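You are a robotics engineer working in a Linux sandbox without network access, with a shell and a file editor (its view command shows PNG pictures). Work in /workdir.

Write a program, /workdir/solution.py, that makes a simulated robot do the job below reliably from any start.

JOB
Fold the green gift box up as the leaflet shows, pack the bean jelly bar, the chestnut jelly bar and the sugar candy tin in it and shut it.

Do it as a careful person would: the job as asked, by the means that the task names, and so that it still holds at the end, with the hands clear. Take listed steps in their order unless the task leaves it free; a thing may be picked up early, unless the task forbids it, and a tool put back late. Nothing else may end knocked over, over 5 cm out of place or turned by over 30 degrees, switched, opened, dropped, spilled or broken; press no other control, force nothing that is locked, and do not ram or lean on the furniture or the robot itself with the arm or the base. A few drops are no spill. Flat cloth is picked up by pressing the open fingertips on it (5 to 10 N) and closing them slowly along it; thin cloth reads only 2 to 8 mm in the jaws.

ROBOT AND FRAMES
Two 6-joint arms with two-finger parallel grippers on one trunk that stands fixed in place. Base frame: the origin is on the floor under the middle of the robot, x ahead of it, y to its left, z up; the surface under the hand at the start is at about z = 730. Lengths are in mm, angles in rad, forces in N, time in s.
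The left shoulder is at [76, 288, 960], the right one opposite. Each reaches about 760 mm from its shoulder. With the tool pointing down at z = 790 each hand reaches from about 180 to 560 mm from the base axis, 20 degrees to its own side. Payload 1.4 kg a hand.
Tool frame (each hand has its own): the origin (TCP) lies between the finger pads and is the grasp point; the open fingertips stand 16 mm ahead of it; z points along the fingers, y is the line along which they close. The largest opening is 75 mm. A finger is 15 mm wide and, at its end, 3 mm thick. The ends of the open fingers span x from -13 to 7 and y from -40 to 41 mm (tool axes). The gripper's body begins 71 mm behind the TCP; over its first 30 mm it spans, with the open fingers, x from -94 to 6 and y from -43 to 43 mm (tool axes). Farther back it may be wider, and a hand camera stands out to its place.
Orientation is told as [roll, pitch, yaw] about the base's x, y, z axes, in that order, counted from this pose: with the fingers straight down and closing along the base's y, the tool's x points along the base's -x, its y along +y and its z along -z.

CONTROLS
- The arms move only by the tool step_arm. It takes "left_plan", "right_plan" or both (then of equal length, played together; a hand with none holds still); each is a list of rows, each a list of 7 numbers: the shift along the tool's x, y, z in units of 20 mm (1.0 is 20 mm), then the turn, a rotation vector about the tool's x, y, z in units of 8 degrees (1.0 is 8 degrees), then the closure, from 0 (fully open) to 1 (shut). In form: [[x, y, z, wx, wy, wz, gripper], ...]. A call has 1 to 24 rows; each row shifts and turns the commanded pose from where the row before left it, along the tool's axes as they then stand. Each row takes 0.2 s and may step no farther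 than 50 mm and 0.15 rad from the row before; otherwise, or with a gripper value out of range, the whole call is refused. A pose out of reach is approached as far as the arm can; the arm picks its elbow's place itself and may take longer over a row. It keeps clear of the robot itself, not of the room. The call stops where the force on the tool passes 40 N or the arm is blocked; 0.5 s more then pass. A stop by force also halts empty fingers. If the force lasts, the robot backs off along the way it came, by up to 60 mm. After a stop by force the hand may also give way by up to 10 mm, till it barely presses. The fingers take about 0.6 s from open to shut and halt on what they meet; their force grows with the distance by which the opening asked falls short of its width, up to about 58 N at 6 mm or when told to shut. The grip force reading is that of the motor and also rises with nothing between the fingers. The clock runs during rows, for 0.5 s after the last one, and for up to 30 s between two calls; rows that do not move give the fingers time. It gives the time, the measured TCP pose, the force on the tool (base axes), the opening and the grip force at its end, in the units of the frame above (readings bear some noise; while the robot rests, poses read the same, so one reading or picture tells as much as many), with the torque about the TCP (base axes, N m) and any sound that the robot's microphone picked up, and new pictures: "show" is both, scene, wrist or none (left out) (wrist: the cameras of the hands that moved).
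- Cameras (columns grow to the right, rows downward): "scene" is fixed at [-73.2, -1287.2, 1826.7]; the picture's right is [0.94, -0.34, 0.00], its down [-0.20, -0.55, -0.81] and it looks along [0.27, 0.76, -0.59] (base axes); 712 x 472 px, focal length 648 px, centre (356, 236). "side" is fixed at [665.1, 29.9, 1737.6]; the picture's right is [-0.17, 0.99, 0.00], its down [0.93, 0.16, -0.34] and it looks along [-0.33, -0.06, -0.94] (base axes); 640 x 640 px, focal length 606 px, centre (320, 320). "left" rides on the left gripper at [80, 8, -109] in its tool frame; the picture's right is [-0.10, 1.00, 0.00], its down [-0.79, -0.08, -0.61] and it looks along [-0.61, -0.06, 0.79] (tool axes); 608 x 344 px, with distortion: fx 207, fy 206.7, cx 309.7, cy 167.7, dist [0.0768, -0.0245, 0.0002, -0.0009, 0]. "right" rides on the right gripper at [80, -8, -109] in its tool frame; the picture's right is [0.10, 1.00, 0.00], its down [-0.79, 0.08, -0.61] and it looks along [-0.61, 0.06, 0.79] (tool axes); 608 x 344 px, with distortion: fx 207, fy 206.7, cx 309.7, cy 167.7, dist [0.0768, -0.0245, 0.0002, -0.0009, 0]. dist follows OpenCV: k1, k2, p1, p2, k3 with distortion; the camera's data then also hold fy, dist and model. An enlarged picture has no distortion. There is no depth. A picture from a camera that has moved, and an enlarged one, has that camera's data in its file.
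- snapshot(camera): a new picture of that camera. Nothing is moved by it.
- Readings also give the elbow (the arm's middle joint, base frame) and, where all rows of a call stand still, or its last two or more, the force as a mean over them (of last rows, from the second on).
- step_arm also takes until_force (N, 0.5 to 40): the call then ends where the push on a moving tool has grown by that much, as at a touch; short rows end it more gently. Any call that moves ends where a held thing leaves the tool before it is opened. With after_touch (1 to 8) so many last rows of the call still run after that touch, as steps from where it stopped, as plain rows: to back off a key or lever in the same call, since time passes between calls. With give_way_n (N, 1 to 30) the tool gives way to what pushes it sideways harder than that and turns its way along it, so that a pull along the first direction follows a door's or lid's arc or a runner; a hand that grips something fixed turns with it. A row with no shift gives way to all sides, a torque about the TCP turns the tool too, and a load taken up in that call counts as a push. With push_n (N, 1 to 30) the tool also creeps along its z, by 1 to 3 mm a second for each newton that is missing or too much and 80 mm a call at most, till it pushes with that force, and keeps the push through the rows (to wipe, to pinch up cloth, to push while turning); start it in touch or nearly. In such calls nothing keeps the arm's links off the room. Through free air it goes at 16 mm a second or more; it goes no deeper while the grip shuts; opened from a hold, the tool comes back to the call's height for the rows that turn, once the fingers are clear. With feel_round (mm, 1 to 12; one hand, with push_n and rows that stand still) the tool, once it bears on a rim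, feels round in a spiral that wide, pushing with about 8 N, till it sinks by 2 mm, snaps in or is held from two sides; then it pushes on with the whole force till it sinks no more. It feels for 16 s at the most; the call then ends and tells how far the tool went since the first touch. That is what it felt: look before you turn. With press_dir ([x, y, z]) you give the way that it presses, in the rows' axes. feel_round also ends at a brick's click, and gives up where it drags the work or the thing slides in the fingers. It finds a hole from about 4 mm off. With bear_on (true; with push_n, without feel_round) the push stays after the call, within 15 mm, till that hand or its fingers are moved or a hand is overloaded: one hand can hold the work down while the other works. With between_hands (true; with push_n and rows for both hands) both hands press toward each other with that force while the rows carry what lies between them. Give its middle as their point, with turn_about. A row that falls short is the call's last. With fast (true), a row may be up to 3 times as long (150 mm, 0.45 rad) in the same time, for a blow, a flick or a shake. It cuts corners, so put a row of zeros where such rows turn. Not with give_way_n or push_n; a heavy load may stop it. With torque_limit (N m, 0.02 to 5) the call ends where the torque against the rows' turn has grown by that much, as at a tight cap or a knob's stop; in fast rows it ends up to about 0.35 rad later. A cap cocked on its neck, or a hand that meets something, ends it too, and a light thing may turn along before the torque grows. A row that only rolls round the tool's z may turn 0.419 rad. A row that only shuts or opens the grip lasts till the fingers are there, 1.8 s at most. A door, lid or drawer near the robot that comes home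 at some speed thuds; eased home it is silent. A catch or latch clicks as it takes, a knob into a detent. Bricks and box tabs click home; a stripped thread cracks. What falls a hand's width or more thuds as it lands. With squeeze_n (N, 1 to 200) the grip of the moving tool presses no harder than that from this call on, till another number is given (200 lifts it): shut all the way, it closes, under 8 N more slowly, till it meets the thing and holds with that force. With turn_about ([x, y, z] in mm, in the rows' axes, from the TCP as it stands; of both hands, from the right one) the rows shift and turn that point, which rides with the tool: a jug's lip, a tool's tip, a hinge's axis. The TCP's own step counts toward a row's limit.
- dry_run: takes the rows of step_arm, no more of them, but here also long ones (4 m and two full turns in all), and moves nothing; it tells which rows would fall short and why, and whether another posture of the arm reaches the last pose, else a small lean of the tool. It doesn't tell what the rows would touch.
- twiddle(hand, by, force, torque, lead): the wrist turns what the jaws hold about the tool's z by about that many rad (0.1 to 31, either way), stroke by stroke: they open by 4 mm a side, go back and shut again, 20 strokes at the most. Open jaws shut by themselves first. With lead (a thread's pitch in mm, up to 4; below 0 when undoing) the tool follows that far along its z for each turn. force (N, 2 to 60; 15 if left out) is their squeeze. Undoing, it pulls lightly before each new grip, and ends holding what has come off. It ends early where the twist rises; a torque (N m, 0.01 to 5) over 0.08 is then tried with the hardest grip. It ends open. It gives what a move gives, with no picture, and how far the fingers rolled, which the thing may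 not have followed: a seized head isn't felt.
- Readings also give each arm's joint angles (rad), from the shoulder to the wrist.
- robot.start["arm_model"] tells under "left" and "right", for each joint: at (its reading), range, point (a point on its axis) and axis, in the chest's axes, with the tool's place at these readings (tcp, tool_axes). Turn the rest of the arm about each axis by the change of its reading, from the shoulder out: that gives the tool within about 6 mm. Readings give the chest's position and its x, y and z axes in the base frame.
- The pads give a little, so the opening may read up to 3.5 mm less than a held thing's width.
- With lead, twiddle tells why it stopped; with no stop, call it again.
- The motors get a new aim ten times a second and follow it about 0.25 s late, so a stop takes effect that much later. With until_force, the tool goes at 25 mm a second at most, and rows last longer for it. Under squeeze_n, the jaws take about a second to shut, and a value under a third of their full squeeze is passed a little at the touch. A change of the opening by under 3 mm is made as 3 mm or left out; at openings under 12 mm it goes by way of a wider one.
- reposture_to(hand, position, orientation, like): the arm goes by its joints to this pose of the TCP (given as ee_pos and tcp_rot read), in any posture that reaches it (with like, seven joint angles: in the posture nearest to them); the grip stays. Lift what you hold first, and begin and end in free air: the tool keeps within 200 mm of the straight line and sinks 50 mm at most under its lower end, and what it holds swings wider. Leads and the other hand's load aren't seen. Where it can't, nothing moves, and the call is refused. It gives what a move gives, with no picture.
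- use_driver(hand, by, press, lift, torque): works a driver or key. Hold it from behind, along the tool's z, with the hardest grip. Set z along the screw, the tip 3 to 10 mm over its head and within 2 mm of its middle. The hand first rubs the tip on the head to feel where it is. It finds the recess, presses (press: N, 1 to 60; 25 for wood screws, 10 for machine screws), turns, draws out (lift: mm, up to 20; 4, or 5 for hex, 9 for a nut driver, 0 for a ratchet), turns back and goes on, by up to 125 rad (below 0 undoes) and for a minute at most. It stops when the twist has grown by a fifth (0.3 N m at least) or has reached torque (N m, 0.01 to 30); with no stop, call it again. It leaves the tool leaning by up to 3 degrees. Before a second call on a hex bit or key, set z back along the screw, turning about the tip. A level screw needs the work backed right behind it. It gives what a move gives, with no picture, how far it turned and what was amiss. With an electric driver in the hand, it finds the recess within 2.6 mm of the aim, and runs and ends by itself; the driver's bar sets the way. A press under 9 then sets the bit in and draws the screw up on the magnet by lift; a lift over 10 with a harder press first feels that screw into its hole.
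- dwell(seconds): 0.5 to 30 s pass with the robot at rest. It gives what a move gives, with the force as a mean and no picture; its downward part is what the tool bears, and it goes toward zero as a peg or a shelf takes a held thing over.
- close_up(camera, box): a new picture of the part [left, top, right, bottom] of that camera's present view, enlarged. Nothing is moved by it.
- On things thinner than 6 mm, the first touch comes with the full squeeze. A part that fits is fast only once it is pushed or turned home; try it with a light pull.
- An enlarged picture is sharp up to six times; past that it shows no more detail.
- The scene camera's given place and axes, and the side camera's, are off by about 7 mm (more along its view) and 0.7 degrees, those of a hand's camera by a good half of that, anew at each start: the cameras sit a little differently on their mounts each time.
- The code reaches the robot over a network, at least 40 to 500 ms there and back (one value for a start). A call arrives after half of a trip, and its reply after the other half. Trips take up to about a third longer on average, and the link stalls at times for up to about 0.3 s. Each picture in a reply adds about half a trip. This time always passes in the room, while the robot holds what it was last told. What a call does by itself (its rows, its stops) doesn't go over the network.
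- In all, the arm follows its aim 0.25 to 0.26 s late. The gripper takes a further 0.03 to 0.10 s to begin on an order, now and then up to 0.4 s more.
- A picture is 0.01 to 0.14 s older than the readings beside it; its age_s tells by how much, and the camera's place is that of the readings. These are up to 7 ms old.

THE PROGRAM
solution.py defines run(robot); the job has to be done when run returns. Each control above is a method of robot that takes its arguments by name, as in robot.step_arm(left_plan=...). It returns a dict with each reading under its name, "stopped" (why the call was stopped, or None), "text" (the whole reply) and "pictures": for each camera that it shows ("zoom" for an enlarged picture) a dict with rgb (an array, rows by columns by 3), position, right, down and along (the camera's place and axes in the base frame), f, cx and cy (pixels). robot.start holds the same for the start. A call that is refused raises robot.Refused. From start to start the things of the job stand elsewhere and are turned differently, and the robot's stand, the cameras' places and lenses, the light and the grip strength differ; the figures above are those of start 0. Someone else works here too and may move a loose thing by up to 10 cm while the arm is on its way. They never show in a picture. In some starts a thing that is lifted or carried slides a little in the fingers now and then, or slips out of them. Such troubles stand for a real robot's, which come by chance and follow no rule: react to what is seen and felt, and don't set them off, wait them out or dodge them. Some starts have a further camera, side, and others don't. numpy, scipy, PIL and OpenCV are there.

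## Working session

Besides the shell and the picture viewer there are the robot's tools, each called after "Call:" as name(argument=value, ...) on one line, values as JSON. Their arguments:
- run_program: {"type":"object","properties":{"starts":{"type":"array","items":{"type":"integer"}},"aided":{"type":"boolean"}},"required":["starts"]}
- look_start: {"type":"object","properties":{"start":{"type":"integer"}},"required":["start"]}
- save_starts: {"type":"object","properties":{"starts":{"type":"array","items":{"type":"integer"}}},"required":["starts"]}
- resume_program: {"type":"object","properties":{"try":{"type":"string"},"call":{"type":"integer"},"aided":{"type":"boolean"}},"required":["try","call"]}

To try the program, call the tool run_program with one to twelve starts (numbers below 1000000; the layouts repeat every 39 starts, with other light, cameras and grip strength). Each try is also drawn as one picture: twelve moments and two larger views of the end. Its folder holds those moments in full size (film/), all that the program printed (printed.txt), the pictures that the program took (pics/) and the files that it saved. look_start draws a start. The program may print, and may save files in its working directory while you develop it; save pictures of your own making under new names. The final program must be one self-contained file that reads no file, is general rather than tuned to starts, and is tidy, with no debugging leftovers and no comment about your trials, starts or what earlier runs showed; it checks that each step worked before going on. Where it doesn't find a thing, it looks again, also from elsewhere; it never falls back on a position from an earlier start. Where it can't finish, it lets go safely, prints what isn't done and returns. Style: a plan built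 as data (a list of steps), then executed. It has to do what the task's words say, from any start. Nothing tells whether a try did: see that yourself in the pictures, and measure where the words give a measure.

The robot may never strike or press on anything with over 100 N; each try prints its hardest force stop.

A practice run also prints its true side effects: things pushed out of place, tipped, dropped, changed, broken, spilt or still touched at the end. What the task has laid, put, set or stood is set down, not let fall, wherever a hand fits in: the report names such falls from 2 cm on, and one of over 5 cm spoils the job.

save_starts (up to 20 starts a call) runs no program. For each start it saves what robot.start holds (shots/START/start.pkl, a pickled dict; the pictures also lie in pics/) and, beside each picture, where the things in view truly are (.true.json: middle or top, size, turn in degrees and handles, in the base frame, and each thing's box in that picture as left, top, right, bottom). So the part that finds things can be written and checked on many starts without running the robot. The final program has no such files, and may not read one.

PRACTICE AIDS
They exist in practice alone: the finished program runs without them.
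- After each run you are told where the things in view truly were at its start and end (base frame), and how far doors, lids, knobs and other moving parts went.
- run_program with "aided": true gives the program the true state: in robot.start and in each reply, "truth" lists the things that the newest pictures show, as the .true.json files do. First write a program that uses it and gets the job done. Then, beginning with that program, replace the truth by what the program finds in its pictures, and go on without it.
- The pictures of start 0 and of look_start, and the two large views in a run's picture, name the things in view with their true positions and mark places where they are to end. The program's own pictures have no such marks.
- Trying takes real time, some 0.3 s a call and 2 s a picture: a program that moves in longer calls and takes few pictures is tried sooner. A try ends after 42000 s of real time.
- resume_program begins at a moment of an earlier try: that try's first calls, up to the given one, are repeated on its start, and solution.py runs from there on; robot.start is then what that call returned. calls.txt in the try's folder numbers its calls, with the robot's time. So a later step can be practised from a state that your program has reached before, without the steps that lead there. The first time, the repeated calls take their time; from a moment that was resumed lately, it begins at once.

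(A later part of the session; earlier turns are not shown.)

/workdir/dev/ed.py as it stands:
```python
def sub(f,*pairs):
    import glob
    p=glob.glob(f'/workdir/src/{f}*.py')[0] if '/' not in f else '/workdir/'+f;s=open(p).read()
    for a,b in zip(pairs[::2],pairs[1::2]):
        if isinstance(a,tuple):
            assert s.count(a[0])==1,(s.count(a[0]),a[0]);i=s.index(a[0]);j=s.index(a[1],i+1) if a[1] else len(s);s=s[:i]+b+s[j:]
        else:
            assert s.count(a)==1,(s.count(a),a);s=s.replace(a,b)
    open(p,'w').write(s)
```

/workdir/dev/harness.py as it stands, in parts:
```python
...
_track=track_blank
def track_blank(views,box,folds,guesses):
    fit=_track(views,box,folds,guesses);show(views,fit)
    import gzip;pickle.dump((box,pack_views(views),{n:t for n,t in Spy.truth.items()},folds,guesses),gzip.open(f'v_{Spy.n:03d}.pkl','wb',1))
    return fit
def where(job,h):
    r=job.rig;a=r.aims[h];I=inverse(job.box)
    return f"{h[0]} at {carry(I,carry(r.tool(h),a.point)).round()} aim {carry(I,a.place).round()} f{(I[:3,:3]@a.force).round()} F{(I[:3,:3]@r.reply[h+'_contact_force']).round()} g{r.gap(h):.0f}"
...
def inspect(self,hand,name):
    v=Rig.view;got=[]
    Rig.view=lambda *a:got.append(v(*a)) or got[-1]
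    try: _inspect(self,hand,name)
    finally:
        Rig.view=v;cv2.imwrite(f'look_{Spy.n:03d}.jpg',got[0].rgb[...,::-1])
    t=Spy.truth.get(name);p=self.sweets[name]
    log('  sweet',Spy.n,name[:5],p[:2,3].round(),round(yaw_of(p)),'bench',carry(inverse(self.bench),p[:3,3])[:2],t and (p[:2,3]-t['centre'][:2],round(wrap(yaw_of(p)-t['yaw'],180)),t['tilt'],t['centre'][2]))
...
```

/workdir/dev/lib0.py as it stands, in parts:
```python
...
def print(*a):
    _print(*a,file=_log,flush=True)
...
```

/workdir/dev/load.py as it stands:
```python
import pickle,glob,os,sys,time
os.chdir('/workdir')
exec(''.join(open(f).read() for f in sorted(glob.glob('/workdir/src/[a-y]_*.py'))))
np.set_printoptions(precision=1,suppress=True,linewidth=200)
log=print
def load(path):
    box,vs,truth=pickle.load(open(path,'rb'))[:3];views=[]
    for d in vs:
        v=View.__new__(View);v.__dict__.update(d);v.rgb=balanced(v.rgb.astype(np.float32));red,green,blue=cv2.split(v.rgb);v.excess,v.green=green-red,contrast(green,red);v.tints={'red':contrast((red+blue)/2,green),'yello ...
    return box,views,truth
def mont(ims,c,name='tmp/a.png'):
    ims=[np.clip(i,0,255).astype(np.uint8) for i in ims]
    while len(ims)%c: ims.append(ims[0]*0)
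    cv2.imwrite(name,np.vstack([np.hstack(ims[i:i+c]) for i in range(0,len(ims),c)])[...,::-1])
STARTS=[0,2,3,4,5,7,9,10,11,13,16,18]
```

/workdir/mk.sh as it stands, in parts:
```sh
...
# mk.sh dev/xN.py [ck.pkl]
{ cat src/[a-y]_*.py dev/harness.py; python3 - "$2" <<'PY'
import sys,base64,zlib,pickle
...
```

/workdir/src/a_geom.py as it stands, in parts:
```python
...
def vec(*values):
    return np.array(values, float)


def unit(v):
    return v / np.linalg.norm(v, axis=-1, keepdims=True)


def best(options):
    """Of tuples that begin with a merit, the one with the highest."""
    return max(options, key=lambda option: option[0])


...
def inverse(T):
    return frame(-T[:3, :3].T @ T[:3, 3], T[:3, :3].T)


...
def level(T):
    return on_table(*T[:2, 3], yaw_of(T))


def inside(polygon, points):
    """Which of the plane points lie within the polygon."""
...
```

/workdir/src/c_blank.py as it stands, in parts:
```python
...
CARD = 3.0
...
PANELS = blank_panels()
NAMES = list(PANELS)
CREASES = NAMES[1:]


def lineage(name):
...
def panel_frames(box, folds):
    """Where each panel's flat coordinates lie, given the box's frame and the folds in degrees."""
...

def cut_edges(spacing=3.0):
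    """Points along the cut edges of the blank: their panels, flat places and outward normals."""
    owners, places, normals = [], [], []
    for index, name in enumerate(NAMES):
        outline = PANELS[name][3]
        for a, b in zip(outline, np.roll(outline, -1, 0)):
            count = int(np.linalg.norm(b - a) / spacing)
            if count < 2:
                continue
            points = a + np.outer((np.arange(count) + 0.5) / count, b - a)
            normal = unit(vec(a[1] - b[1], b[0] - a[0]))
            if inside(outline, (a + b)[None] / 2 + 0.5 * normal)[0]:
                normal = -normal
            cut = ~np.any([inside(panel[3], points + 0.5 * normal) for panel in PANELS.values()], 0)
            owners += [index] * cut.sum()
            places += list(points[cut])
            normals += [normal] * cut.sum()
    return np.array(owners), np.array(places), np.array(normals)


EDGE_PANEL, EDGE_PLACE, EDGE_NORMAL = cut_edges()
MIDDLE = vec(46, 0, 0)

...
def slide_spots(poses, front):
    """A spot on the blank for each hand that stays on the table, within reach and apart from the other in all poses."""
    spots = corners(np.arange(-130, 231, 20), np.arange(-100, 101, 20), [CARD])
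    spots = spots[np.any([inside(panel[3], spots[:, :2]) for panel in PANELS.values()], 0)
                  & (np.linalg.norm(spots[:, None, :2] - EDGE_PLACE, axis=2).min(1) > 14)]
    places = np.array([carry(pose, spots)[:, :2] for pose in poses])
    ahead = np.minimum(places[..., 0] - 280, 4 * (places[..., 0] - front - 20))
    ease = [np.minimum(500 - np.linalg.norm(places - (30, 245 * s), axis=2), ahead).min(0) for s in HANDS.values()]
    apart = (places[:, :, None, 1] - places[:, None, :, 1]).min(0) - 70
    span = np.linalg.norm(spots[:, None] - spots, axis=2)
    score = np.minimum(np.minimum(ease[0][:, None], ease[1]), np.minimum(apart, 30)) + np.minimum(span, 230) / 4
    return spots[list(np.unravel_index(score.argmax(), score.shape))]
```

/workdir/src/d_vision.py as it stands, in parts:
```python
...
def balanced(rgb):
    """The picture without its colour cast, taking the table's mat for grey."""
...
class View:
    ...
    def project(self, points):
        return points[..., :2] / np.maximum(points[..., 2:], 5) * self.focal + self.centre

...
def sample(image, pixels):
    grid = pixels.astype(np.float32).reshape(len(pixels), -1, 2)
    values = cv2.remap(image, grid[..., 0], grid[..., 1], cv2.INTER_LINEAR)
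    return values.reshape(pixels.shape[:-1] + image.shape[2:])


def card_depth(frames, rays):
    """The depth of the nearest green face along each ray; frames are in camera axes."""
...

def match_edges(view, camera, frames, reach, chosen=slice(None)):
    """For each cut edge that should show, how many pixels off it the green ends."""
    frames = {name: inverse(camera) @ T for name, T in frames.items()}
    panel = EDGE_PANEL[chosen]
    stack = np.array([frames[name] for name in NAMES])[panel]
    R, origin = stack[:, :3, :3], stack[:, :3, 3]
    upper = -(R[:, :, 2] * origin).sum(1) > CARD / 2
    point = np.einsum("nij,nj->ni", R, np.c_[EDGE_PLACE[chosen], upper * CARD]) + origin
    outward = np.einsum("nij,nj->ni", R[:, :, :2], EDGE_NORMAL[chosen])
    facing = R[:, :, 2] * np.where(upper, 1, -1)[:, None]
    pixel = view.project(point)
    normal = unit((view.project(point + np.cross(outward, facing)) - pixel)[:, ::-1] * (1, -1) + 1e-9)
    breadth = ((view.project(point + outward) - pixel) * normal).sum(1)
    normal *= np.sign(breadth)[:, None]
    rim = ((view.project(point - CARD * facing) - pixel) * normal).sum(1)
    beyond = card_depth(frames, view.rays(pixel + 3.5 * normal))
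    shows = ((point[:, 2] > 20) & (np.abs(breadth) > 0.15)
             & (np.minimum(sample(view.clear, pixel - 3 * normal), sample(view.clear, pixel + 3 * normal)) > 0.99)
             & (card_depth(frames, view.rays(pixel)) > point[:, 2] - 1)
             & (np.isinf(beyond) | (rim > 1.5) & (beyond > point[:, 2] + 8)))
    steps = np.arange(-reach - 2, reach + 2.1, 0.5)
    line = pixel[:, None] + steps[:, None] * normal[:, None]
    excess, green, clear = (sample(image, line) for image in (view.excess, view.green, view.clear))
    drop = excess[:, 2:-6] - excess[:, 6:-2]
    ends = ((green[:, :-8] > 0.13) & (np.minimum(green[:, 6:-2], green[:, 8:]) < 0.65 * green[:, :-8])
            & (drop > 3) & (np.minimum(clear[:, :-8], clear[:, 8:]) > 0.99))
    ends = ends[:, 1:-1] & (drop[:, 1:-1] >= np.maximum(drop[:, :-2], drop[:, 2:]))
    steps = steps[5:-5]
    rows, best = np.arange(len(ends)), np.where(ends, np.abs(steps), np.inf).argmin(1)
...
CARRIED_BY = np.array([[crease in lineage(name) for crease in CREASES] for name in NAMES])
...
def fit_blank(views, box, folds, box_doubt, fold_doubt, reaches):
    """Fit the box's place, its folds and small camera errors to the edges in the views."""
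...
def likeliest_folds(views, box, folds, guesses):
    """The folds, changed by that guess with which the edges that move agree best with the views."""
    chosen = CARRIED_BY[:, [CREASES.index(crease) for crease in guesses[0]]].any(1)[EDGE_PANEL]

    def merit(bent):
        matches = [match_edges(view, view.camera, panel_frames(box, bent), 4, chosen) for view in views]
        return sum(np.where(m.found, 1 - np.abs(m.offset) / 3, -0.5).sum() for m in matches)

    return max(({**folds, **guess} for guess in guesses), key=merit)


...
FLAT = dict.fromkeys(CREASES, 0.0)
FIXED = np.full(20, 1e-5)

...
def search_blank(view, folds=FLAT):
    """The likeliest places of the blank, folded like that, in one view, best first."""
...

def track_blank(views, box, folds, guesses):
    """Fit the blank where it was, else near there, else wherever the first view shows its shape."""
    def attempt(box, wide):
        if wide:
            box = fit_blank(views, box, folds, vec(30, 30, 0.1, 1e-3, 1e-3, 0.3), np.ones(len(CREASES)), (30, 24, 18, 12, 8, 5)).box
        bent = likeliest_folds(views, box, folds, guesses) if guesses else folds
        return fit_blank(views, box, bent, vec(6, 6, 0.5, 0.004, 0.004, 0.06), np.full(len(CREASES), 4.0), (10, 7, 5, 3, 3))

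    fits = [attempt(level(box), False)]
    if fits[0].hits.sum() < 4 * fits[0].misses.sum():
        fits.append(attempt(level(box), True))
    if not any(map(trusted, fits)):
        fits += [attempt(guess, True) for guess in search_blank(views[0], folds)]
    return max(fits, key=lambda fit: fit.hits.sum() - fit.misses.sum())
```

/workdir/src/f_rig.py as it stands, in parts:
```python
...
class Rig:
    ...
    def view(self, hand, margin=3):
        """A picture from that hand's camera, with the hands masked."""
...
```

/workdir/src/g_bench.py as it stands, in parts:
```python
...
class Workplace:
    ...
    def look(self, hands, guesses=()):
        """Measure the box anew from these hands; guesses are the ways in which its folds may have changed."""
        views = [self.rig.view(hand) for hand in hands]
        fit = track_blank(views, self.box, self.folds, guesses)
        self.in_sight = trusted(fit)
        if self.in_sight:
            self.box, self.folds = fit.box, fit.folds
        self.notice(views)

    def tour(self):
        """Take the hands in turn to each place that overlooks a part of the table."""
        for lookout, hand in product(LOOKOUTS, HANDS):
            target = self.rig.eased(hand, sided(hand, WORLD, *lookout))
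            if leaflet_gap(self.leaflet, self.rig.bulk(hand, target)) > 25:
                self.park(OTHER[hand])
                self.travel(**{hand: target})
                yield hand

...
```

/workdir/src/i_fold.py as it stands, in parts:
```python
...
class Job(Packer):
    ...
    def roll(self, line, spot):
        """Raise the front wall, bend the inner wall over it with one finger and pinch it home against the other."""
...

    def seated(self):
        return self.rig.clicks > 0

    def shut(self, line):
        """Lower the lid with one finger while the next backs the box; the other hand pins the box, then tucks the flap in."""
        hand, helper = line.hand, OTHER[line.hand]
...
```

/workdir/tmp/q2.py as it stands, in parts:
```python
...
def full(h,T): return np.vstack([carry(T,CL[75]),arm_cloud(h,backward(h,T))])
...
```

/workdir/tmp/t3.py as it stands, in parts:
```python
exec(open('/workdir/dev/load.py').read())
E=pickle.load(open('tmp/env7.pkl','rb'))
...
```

View /workdir/tmp/a.png

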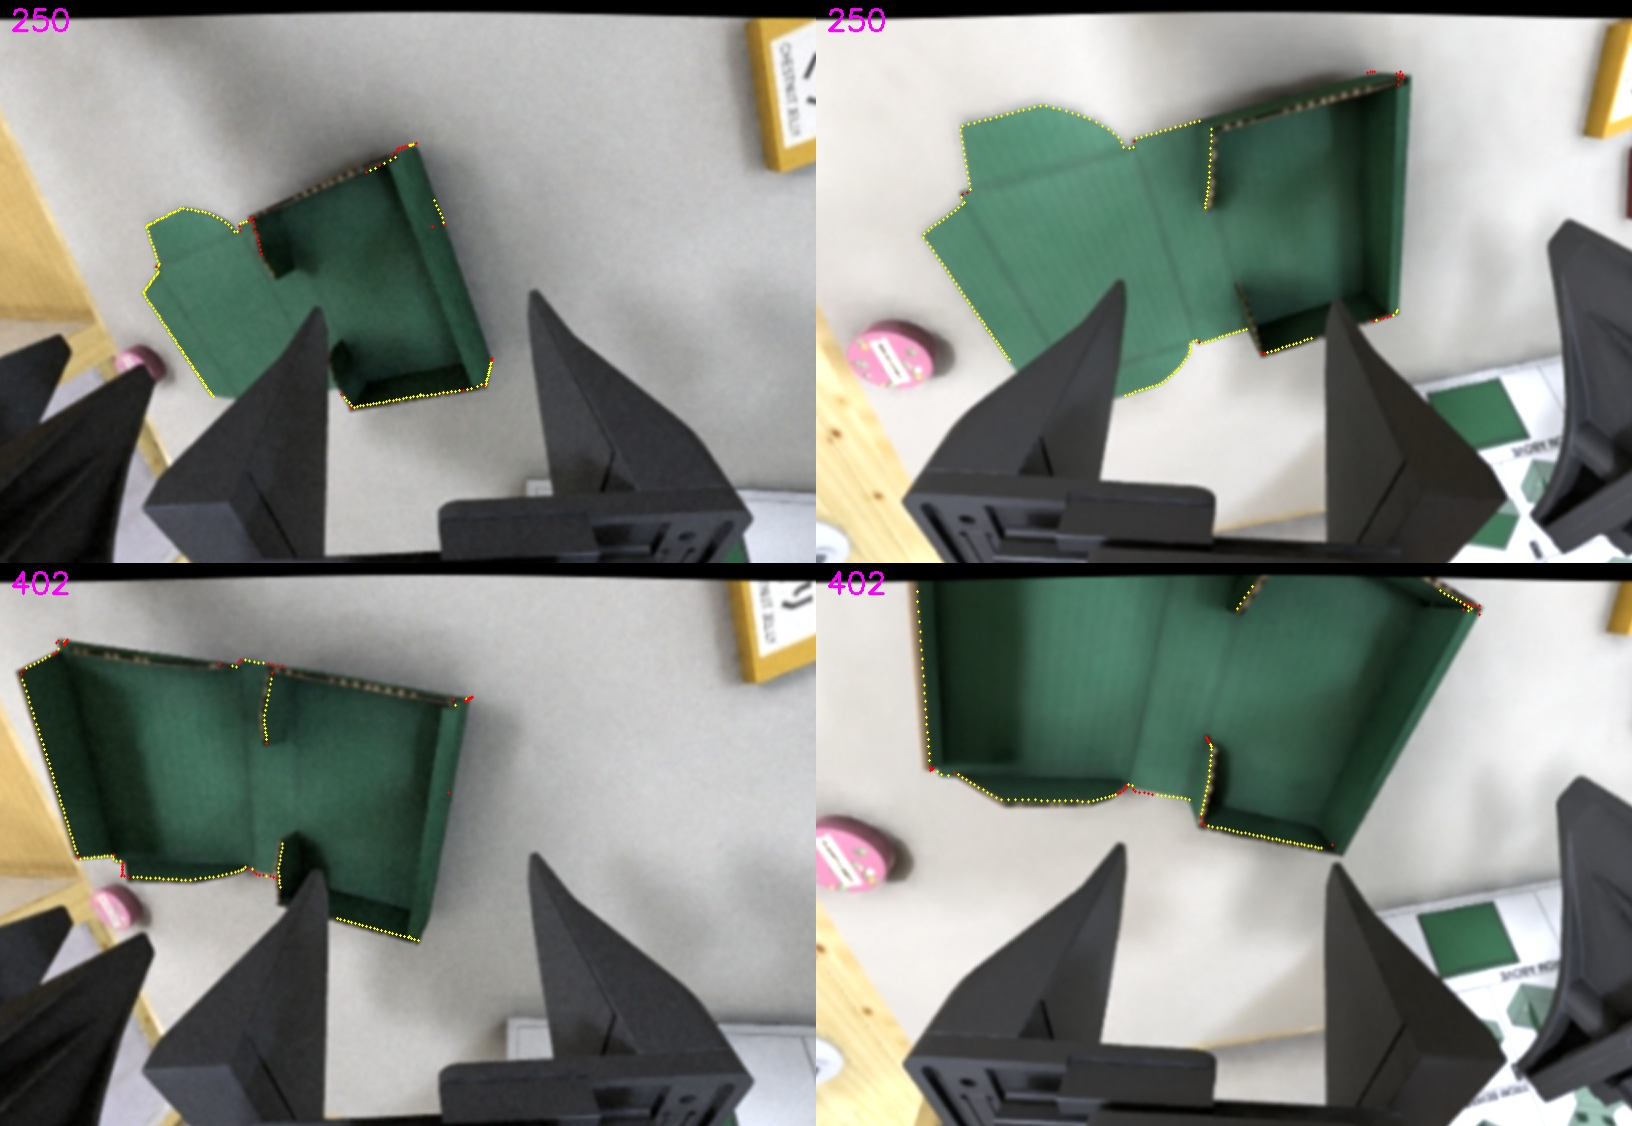

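```bash
cd /workdir && cp -r src tmp/src_070 && cat > dev/ev.py <<'EOF'
# ev.py DIR [from to]: re-run the tracker along a run's saved looks, print angle errors
exec(open('/workdir/dev/load.py').read())
SHORT={'left side':'LS','right side':'RS','left front ear':'LFE','right front ear':'RFE','left back ear':'LBE','right back ear':'RBE','front wall':'FW','wall top':'WT','inner wall':'IW','back wall':'BW','lid':'LID','lid flap':'FLAP','left lid wing':'LW','right lid wing':'RW'}
def drawn(views,fit):
    ims=[];fr=panel_frames(fit.box,fit.folds)
    for v,c in zip(views,fit.cameras):
        im=cv2.resize(np.clip(v.rgb*1.25,0,255).astype(np.uint8),None,fx=2,fy=2,interpolation=cv2.INTER_CUBIC);e=match_edges(v,c,fr,3)
        for q,o in zip(v.project(e.point),e.found&(abs(e.offset)<1.2)): cv2.circle(im,tuple(np.round(q*2+.5).astype(int)),1,(255,255,0) if o else (255,0,0),-1)
        ims.append(im[:560,200:1016])
    return ims
if __name__=='__main__':
    d=sys.argv[1];lo,hi=(list(map(int,sys.argv[2:]))+[0,9999][len(sys.argv)-2:])[:2]
    folds=None;ims=[]
    for f in sorted(glob.glob(f'runs/{d}/v_*.pkl')):
        n=int(f[-7:-4])
        if not lo<=n<=hi: continue
        box,views,truth,f0,guesses=load(f,True)
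        t0=time.time();fit=track_blank(views,box,folds or f0,guesses);folds=fit.folds
        tr={k:truth['green gift box '+k]['now'] for k in CREASES if 'green gift box '+k in truth};b=truth['green gift box']
        print(n,f'{fit.hits.sum()}/{fit.misses.sum()} {time.time()-t0:.1f}s',(fit.box[:2,3]-b['centre'][:2]).round(1),' '.join(f'{SHORT[k]}{folds[k]:.0f}({a:.0f})' for k,a in tr.items() if abs(a-folds[k])>3.5))
        ims+=drawn(views,fit)
    mont(ims[-4:],2)
EOF
python3 - <<'EOF'
exec(open('dev/ed.py').read())
sub('dev/load.py',"def load(path):\n    box,vs,truth=pickle.load(open(path,'rb'))[:3];views=[]",
"def load(path,full=False):\n    import gzip\n    box,vs,truth,*rest=pickle.load(gzip.open(path) if open(path,'rb').read(2)==b'\\x1f\\x8b' else open(path,'rb'));views=[]",
"v.rgb=balanced(","v.clear=v.clear.astype(np.float32);v.rgb=balanced(","    return box,views,truth\n","    return (box,views,truth,*rest) if full else (box,views,truth)\n")
sub('c',('def cut_edges','MIDDLE = '),'''def blank_edges(spacing=3.0):
    """Points along the panels' edges: their panels, flat places, outward normals, and whether they are cut or creased."""
    rows = []
    for index, name in enumerate(NAMES):
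        outline = PANELS[name][3]
        for a, b in zip(outline, np.roll(outline, -1, 0)):
            count = int(np.linalg.norm(b - a) / spacing)
            if count < 2:
                continue
            points = a + np.outer((np.arange(count) + 0.5) / count, b - a)
            normal = unit(vec(a[1] - b[1], b[0] - a[0]))
            if inside(outline, (a + b)[None] / 2 + 0.5 * normal)[0]:
                normal = -normal
            joined = np.array([inside(panel[3], points + 0.5 * normal) for panel in PANELS.values()]).T
            rows += [(index, point, normal, not row.any()) for point, row in zip(points, joined) if not row[:index].any()]
    return map(np.array, zip(*rows))


EDGE_PANEL, EDGE_PLACE, EDGE_NORMAL, EDGE_CUT = blank_edges()
''',
"np.linalg.norm(spots[:, None, :2] - EDGE_PLACE, axis=2)","np.linalg.norm(spots[:, None, :2] - EDGE_PLACE[EDGE_CUT], axis=2)")
sub('d',('def match_edges','    steps = np.arange(-reach'),'''def match_edges(view, camera, frames, reach, chosen=slice(None)):
    """Wherever the green should end, at a brown rim or against the room, by how many pixels that is off."""
    frames = {name: inverse(camera) @ T for name, T in frames.items()}
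    index = np.arange(len(EDGE_PANEL))[chosen].repeat(2)
    panel, cut = EDGE_PANEL[index], EDGE_CUT[index]
    stack = np.array([frames[name] for name in NAMES])[panel, :3]
    across, outward = stack[:, :, 2], np.einsum("nij,nj->ni", stack[:, :, :2], EDGE_NORMAL[index])
    middle = np.einsum("nij,nj->ni", stack[:, :, :2], EDGE_PLACE[index]) + across * CARD / 2 + stack[:, :, 3]
    aside = unit(np.cross(np.cross(outward, across), middle)) * np.resize((1, -1), (len(index), 1))
    rim = np.sign(dot(outward, middle)) * dot(across, aside)
    point = middle + CARD / 2 * np.where(cut[:, None], np.sign(rim)[:, None] * across, aside)
    pixel, normal = view.project(point), unit(aside[:, :2] / view.focal)
    rays = np.vstack([view.rays(pixel + shift * normal) for shift in (-3, 1, 3.5)])
    before, here, beyond = card_depth(frames, rays).reshape(3, -1) - point[:, 2]
    rimmed = cut & (dot(outward, middle) < 0) & (np.abs(rim) * CARD * view.focal[0] > 1.5 * point[:, 2])
    shows = ((point[:, 2] > 20) & np.isfinite(before) & (here > -2)
             & (np.minimum(sample(view.clear, pixel - 3 * normal), sample(view.clear, pixel + 3 * normal)) > 0.99)
             & (np.isinf(np.minimum(here, beyond)) | rimmed & (np.maximum(before, beyond) > 8)))
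''')
sub('a','def best(options):','''def dot(a, b):
    return (a * b).sum(-1)


def best(options):''')
EOF
(python3 dev/ev.py 070_start18 100 > tmp/e1.txt &  python3 dev/ev.py 070_start13 100 > tmp/e2.txt; wait); cat tmp/e1.txt tmp/e2.txt
```

```text
104 580/13 0.2s [1.9 2.1] 
127 563/12 0.3s [1.4 2.1] 
152 505/78 0.3s [1.2 1.8] RFE4(-13) RBE2(-13)
162 554/103 0.2s [0.5 1.9] RFE5(-13) RBE2(-13)
172 641/67 0.2s [0.7 2.4] RBE2(-13)
182 645/95 0.2s [1.  1.9] RBE3(-13)
192 692/85 0.2s [1.4 2.7] 
205 640/131 0.2s [0.7 1.1] RBE84(59)
214 623/140 0.3s [1.5 3. ] RBE84(59)
251 704/202 1.3s [1.3 2.5] WT39(80) IW41(99) RBE84(59)
261 595/166 0.4s [0.7 2.7] WT42(80) IW43(99) RBE83(59)
285 688/219 1.3s [1.3 1.7] WT39(91) IW41(88) RBE83(59)
295 576/170 0.4s [1.  2.3] WT42(91) IW44(88) RBE82(59)
319 695/221 1.3s [1.4 2.4] WT39(92) IW41(87) RBE82(59)
329 597/170 0.4s [0.5 2.6] WT42(92) IW44(87) RBE81(59)
353 693/210 1.3s [2.  2.1] WT38(92) IW40(87) RBE80(59)
363 585/189 0.4s [0.4 2. ] WT42(92) IW43(87) RBE80(59)
103 572/9 0.1s [-3.6  3.1] 
125 555/12 0.3s [-3.8  3.8] 
150 570/94 0.3s [-3.   3.9] RFE-1(-10) RBE0(-10)
160 639/109 0.2s [-3.6  3.5] RFE-1(-10) RBE1(-10)
170 685/90 0.2s [-3.2  3.7] RBE3(-10)
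180 704/105 0.2s [-3.2  2.6] RBE3(-10)
190 757/83 0.2s [-2.8  3.2] 
203 753/104 0.2s [-3.1  2.3] RBE77(74)
212 769/95 0.3s [-2.9  3.2] 
221 763/96 0.3s [-2.8  3.5] 
250 747/153 1.3s [-3.6  3.9] WT38(93) IW40(86) RFE85(90)
260 702/164 0.1s [-3.7  3.2] WT41(93) IW43(86) RFE85(90)
284 676/154 0.6s [-3.3  3.3] WT39(95) IW42(84) RFE85(90)
294 719/205 0.4s [-4.   4.9] WT42(95) IW43(84)
303 712/132 0.1s [-4.3  3.9] WT46(95) IW44(84) LW18(14)
316 704/119 0.1s [-3.7  3.2] WT48(95) IW45(84)
332 714/118 0.2s [-3.5  3.8] WT48(95) IW45(84)
350 701/133 0.2s [-3.9  4.6] WT49(95) IW45(84)
364 724/179 0.2s [-3.8  4.7] WT49(95) IW45(84)
377 694/170 0.5s [-3.6  3.7] WT48(90) IW45(89)
389 685/186 0.6s [-4.   4.5] WT49(90) IW45(89)
402 550/254 0.9s [-4.1  4. ] WT46(90) IW46(89) BW10(1) LID9(25) RFE86(90)
415 566/237 0.9s [-4.6  3.7] WT45(90) IW48(89) BW11(2) LID13(28) FLAP75(70) RFE84(90)
428 589/247 0.9s [-4.3  4.3] WT43(90) IW49(89) BW10(2) LID19(30) FLAP77(70) RFE85(90)
441 596/237 0.9s [-4.6  4.3] WT42(90) IW50(89) BW7(2) LID24(31) FLAP75(70) RFE85(90)
```

```bash
cd /workdir && python3 dev/ev.py 070_start18 205 251
```

```text
205 611/156 0.5s [0.7 1. ] LBE73(87) RBE84(59)
214 602/161 0.7s [1.5 3. ] LBE73(87) RBE84(59)
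251 679/227 1.2s [1.3 2.5] WT39(80) IW41(99) LBE73(87) RBE84(59)
```

View /workdir/tmp/a.png

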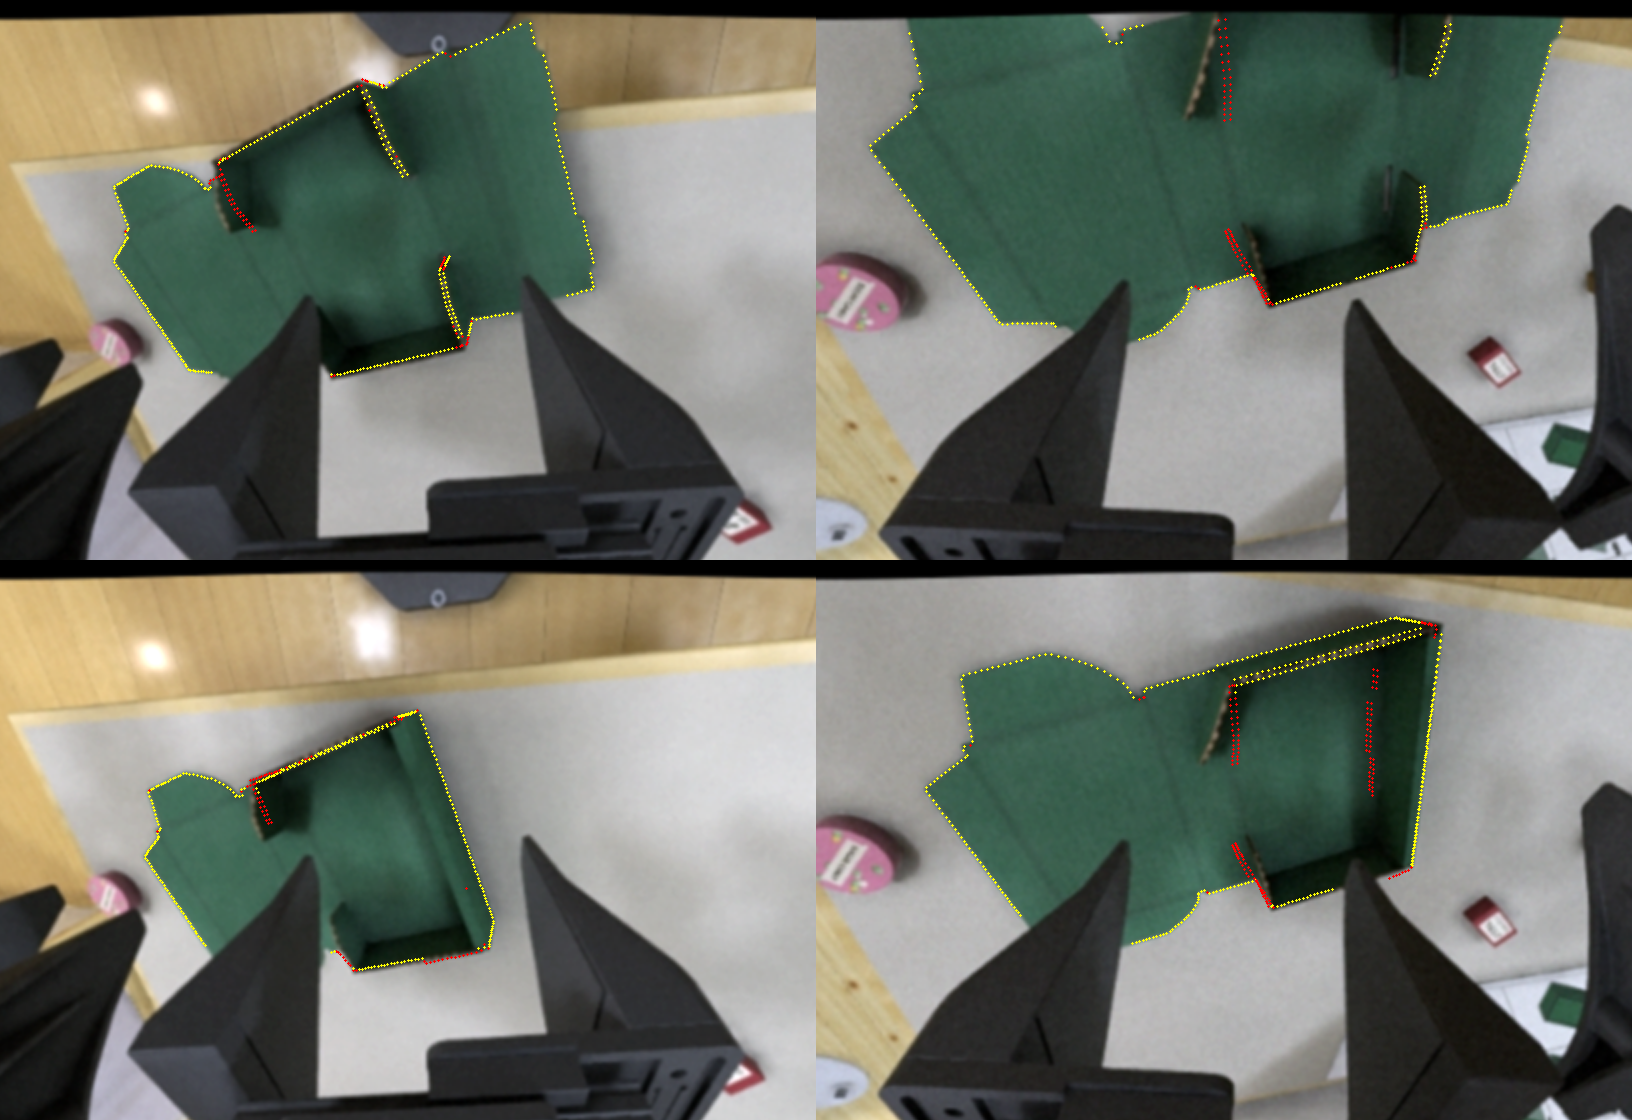

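```bash
cd /workdir && python3 - <<'EOF'
exec(open('dev/ed.py').read())
sub('d',"np.where(m.found, 1 - np.abs(m.offset) / 3, -0.5)","np.where(m.found, 1 - np.abs(m.offset) / 2, -1.5)",
('def track_blank',None),'''def track_blank(views, box, folds, guesses):
    """Fit the blank where it was, else near there, else wherever the first view shows its shape; then seek panels that stray."""
    def refine(box, folds):
        return fit_blank(views, box, folds, vec(6, 6, 0.5, 0.004, 0.004, 0.06), np.full(len(CREASES), 4.0), (10, 7, 5, 3, 3))

    def attempt(box, wide):
        if wide:
            box = fit_blank(views, box, folds, vec(30, 30, 0.1, 1e-3, 1e-3, 0.3), np.ones(len(CREASES)), (30, 24, 18, 12, 8, 5)).box
        fit = refine(box, likeliest_folds(views, box, folds, guesses))
        return refine(level(fit.box), likeliest_folds(views, fit.box, fit.folds, guesses))

    def merit(fit):
        return fit.hits.sum() - fit.misses.sum()

    fits = [attempt(level(box), False)]
    if fits[0].hits.sum() < 4 * fits[0].misses.sum():
        fits.append(attempt(level(box), True))
    if not any(map(trusted, fits)):
        fits += [attempt(guess, True) for guess in search_blank(views[0], folds)]
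    fit = max(fits, key=merit)
    for index, name in enumerate(CREASES, 1):
        if fit.misses[index] > 6 + fit.hits[index] / 2:
            swings = [{name: fit.folds[name] + change} for change in range(-36, 37, 4)]
            fit = max(fit, refine(level(fit.box), likeliest_folds(views, fit.box, fit.folds, swings)), key=merit)
    return fit


''',
'''    chosen = CARRIED_BY[''','''    if not guesses:
        return folds
    chosen = CARRIED_BY[''')
sub('dev/ev.py',"        t0=time.time()","        if guesses and list(guesses[0])==['back wall']: guesses=[{'back wall':a,'lid':b} for a in range(0,60,4) for b in range(0,40,4)]\n        t0=time.time()")
EOF
(python3 dev/ev.py 070_start18 100 > tmp/e1.txt &  python3 dev/ev.py 070_start7 100 > tmp/e2.txt; wait); cat tmp/e1.txt tmp/e2.txt
```

```text
104 579/14 0.3s [1.9 2.1] 
127 561/16 0.6s [1.4 2.1] 
152 546/26 0.9s [1.3 1.9] 
162 590/54 0.4s [0.5 1.9] 
172 651/53 0.5s [0.7 2.4] 
182 671/70 0.4s [1.  1.8] 
192 694/83 0.5s [1.4 2.7] 
205 681/72 0.6s [0.6 1. ] 
214 660/86 0.6s [1.5 3. ] 
251 723/90 2.6s [1.4 2.6] WT50(80) IW50(99)
261 653/53 0.2s [0.9 2.8] WT45(80) IW49(99)
285 698/107 2.6s [1.3 1.8] WT50(91) IW50(88)
295 631/52 0.4s [1.4 2.3] WT43(91) IW52(88)
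319 697/107 2.6s [1.5 2.5] WT50(92) IW50(87)
329 668/43 0.3s [0.7 2.7] WT45(92) IW49(87)
353 702/107 2.6s [2.1 2.2] WT50(92) IW50(87)
363 664/57 0.3s [0.8 2.2] WT45(92) IW49(87)
106 550/12 0.3s [ 5.2 -3.5] 
116 593/8 0.3s [ 4.4 -2.8] 
126 535/8 0.3s [ 4.1 -3.3] 
148 528/17 0.5s [ 4.7 -2.7] 
173 592/105 0.9s [ 5.3 -3.2] RBE1(-12)
183 635/87 0.6s [ 4.4 -3.4] RBE-26(-12)
193 734/62 0.7s [ 4.9 -3.2] 
203 758/78 0.5s [ 4.6 -4.1] 
213 761/81 0.5s [ 5.  -3.1] 
226 755/131 0.6s [ 4.7 -3.1] 
235 753/127 0.6s [ 5.1 -2.3] 
266 681/117 3.0s [ 5.6 -3. ] WT90(94) IW90(85) LS93(90)
276 645/119 0.3s [ 4.4 -3.4] WT90(94) IW90(85)
300 641/130 1.6s [ 4.7 -3. ] WT50(94) IW49(85)
324 633/137 1.7s [ 4.5 -3.2] WT49(94) IW48(85)
334 700/120 0.5s [ 4.4 -2.5] WT47(94) IW50(85) RFE86(90)
343 667/132 0.3s [ 3.8 -2.6] WT48(94) IW50(85) RFE86(90)
356 635/143 0.3s [ 4.7 -2.9] WT48(94) IW49(85) RFE86(90)
373 649/147 0.5s [ 5.1 -2.7] WT48(94) IW48(85) RFE86(90)
390 680/141 0.4s [ 4.4 -2.5] WT49(94) IW49(85) RFE86(90)
403 685/183 1.4s [ 4.5 -2.5] WT48(94) IW49(85) RFE86(90)
416 601/248 7.9s [ 8.1 -4.8] WT50(89) IW79(90) BW-4(-0) LID12(8) LS97(91) RFE86(90)
429 621/243 1.9s [ 7.5 -3.4] WT49(89) IW79(90) BW-7(-1) LID12(5) LS97(91) RFE86(90)
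442 650/172 7.0s [ 5.1 -2.8] WT44(89) IW79(90)
455 622/200 6.2s [ 5.6 -2.5] WT41(89) IW79(90) RFE85(90)
468 651/204 6.4s [ 5.1 -2.5] WT41(89) IW80(90) RFE85(90)
481 647/214 6.3s [ 4.9 -2.1] WT40(89) IW79(90) RFE85(90)
```

```bash
cd /workdir && python3 - <<'EOF'
exec(open('dev/ed.py').read())
sub('d','FIXED = np.full(20, 1e-5)','SEATED = dict.fromkeys(("wall top", "inner wall", "left front ear", "right front ear"), 90.0)\nFIXED = np.full(20, 1e-5)')
sub('g','''            self.box, self.folds = fit.box, fit.folds
''','''            self.box, self.folds = fit.box, fit.folds
            if self.seated():
                self.folds.update(SEATED)
''','''    def tour(self):''','''    def seated(self):
        """Whether the inner wall's tabs were heard to click home and still hold the front wall up."""
        return self.rig.clicks > 0 and self.folds["front wall"] > 78

    def tour(self):''')
sub('i','''    def seated(self):
        return self.rig.clicks > 0

''','')
sub('dev/ev.py',"folds=fit.folds\n","folds=fit.folds\n        if folds['front wall']>78: folds.update(SEATED)\n","        t0=time.time()","        if f0['front wall']>78: f0.update(SEATED)\n        t0=time.time()")
EOF
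python3 dev/ev.py 070_start7 373 429
```

```text
373 595/143 0.4s [ 5.1 -2.7] WT90(94) IW90(85)
390 630/131 0.4s [ 4.5 -2.5] WT90(94) IW90(85)
403 625/184 1.3s [ 4.6 -2.5] IW90(85)
416 546/244 7.1s [ 8.2 -4.9] BW-4(-0) LID12(8) LS97(91)
429 570/233 1.8s [ 7.6 -3.3] BW-7(-1) LID12(5) LS97(91)
```

View /workdir/tmp/a.png

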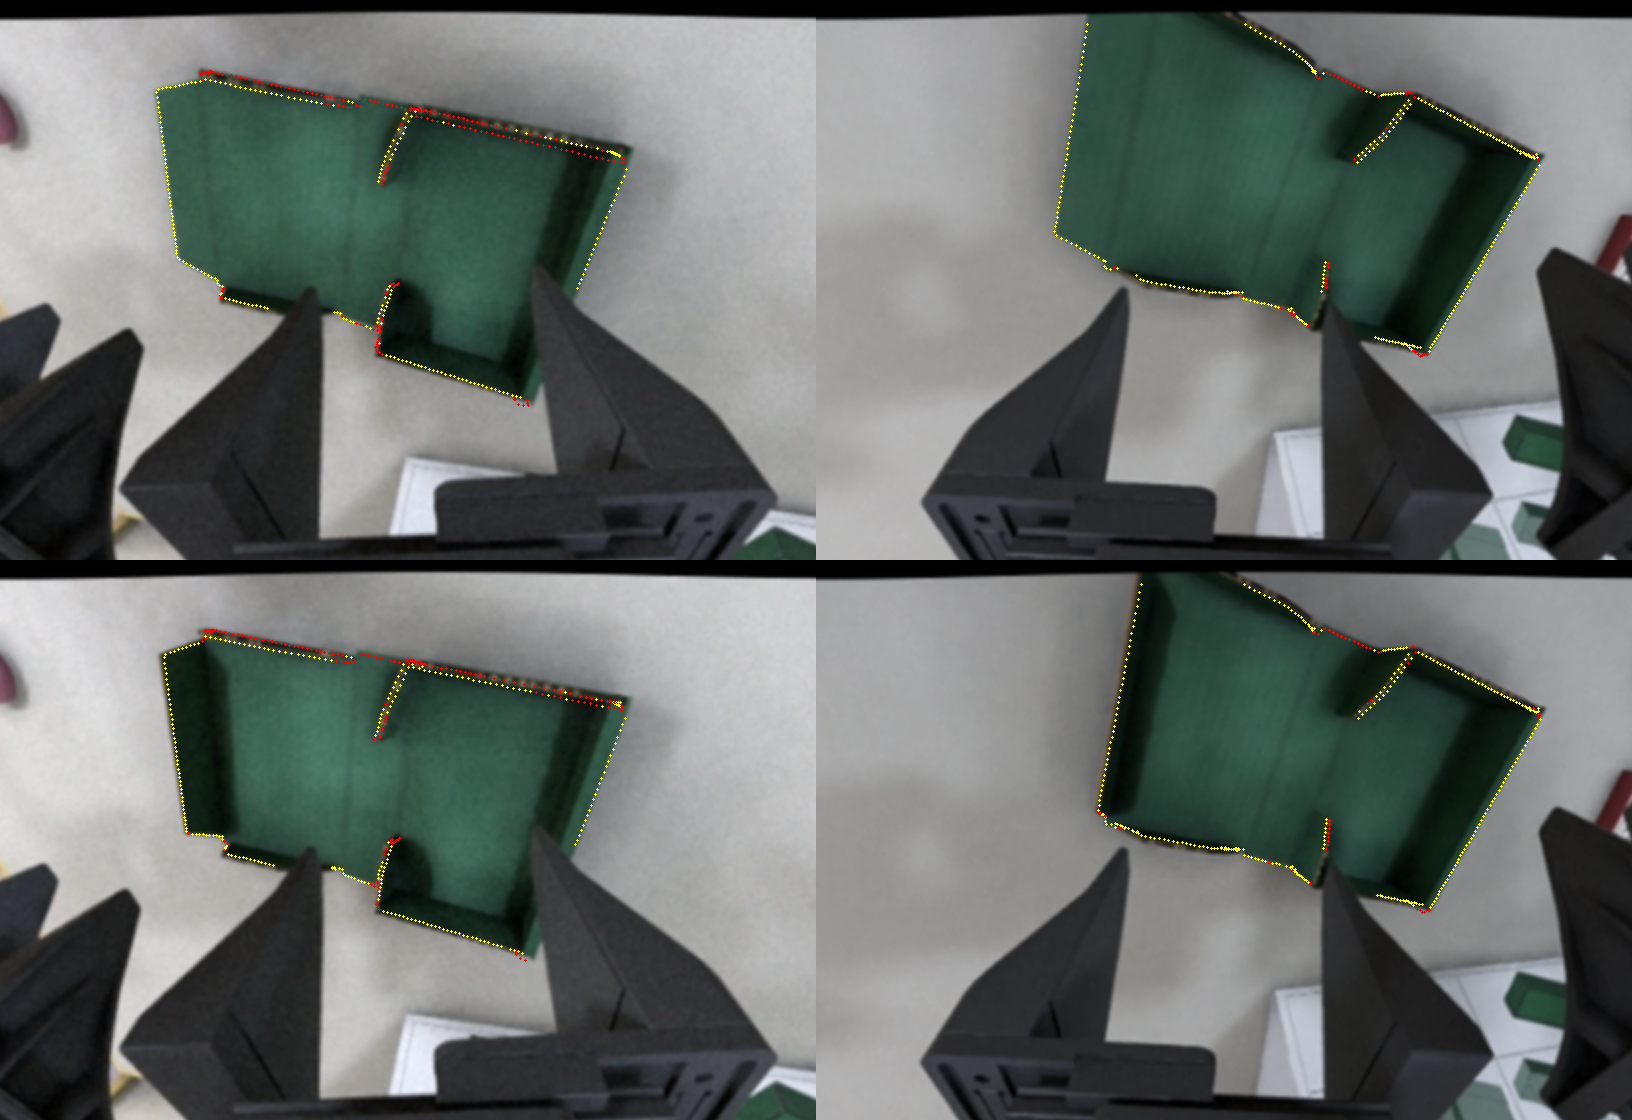

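```bash
cd /workdir && python3 - <<'EOF'
exec(open('dev/ed.py').read())
sub('c','''their panels, flat places, outward normals, and whether they are cut or creased."""''','''their panels, flat places and outward normals, and whether they are cut or creased."""''',
'CREASES = NAMES[1:]\n','CREASES = NAMES[1:]\nPARENTS = np.array([NAMES.index(panel[0] or "floor") for panel in PANELS.values()])\n')
sub('d','SEATED = dict.fromkeys(("wall top", "inner wall", "left front ear", "right front ear"), 90.0)',
'SEATED = dict.fromkeys(("wall top", "inner wall", "left side", "right side", "left front ear", "right front ear"), 90.0)',
'''    stack = np.array([frames[name] for name in NAMES])[panel, :3]
''','''    stack, parent = np.array([frames[name] for name in NAMES])[[panel, PARENTS[panel]], :3]
''',
'''    shows = ((point[:, 2] > 20) & np.isfinite(before) & (here > -2)
''','''    grazing = np.minimum(*(np.abs(dot(axis, unit(middle))) for axis in (across, parent[:, :, 2]))) < 0.15
    shows = ((point[:, 2] > 20) & np.isfinite(before) & (here > -2) & (cut | ~grazing)
''',
'def track_blank(views, box, folds, guesses):','def track_blank(views, box, folds, guesses, firm):',
'np.full(len(CREASES), 4.0), (10, 7, 5, 3, 3))','[0.5 if name in firm else 4 for name in CREASES],\n                         (10, 7, 5, 3, 3))',
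'if fit.misses[index] > 6 + fit.hits[index] / 2:','if name not in firm and fit.misses[index] > 6 + fit.hits[index] / 2:')
sub('g','self.folds, guesses)\n        self.in_sight','self.folds, guesses, SEATED if self.seated() else ())\n        self.in_sight')
sub('dev/ev.py',"folds or f0,guesses)","folds or f0,guesses,SEATED if (folds or f0)['front wall']>78 else ())")
sub('dev/harness.py',"def track_blank(views,box,folds,guesses):\n    fit=_track(views,box,folds,guesses)","def track_blank(views,box,folds,guesses,firm):\n    fit=_track(views,box,folds,guesses,firm)",
"got[0].rgb[...,::-1])","np.clip(got[0].rgb[...,::-1],0,255).astype(np.uint8))")
EOF
grep -n "track_blank" dev/mock.py; (python3 dev/ev.py 070_start13 250 > tmp/e1.txt &  python3 dev/ev.py 070_start7 266 > tmp/e2.txt; wait); cat tmp/e1.txt tmp/e2.txt | sed -E 's/ (WT|IW)90\([0-9]+\)//g'
```

```text
250 704/90 2.9s [-3.5  3.9]
260 646/69 0.2s [-3.6  3.2]
284 635/88 1.2s [-2.8  3.5]
294 617/120 0.2s [-3.7  4.8]
303 647/96 0.3s [-4.1  3.7]
316 641/101 0.3s [-3.5  3.1]
332 646/106 0.4s [-3.3  3.7]
350 641/112 0.4s [-3.6  4.5]
364 665/157 0.7s [-3.6  4.6]
377 635/161 6.2s [-3.8  3.5] 
389 622/161 1.4s [-4.   4.6] 
402 549/153 6.5s [-4.4  3.9] 
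415 570/154 6.4s [-4.7  3.9] 
428 553/173 6.3s [-4.3  4.5] 
441 554/175 6.3s [-4.5  4.6] LID34(31)
266 673/102 2.8s [ 5.6 -3.1]
276 625/109 0.3s [ 4.5 -3.4]
300 626/104 1.3s [ 5.1 -2.9]
324 619/107 1.4s [ 4.9 -3.1]
334 568/98 0.2s [ 4.8 -2.6]
343 599/102 0.3s [ 4.3 -2.8]
356 582/114 0.3s [ 5. -3.]
373 591/120 0.4s [ 5.5 -2.8]
390 612/123 0.4s [ 4.9 -2.6]
403 623/162 1.3s [ 4.7 -2.5]
416 610/156 6.8s [ 5.  -3.3] 
429 615/162 1.4s [ 4.8 -1.9] 
442 592/149 6.8s [ 4.5 -2.8] LID31(27)
455 548/183 6.9s [ 5.  -2.3] 
468 580/187 6.8s [ 4.8 -2.4] 
481 587/184 6.7s [ 4.8 -2.1] 
```

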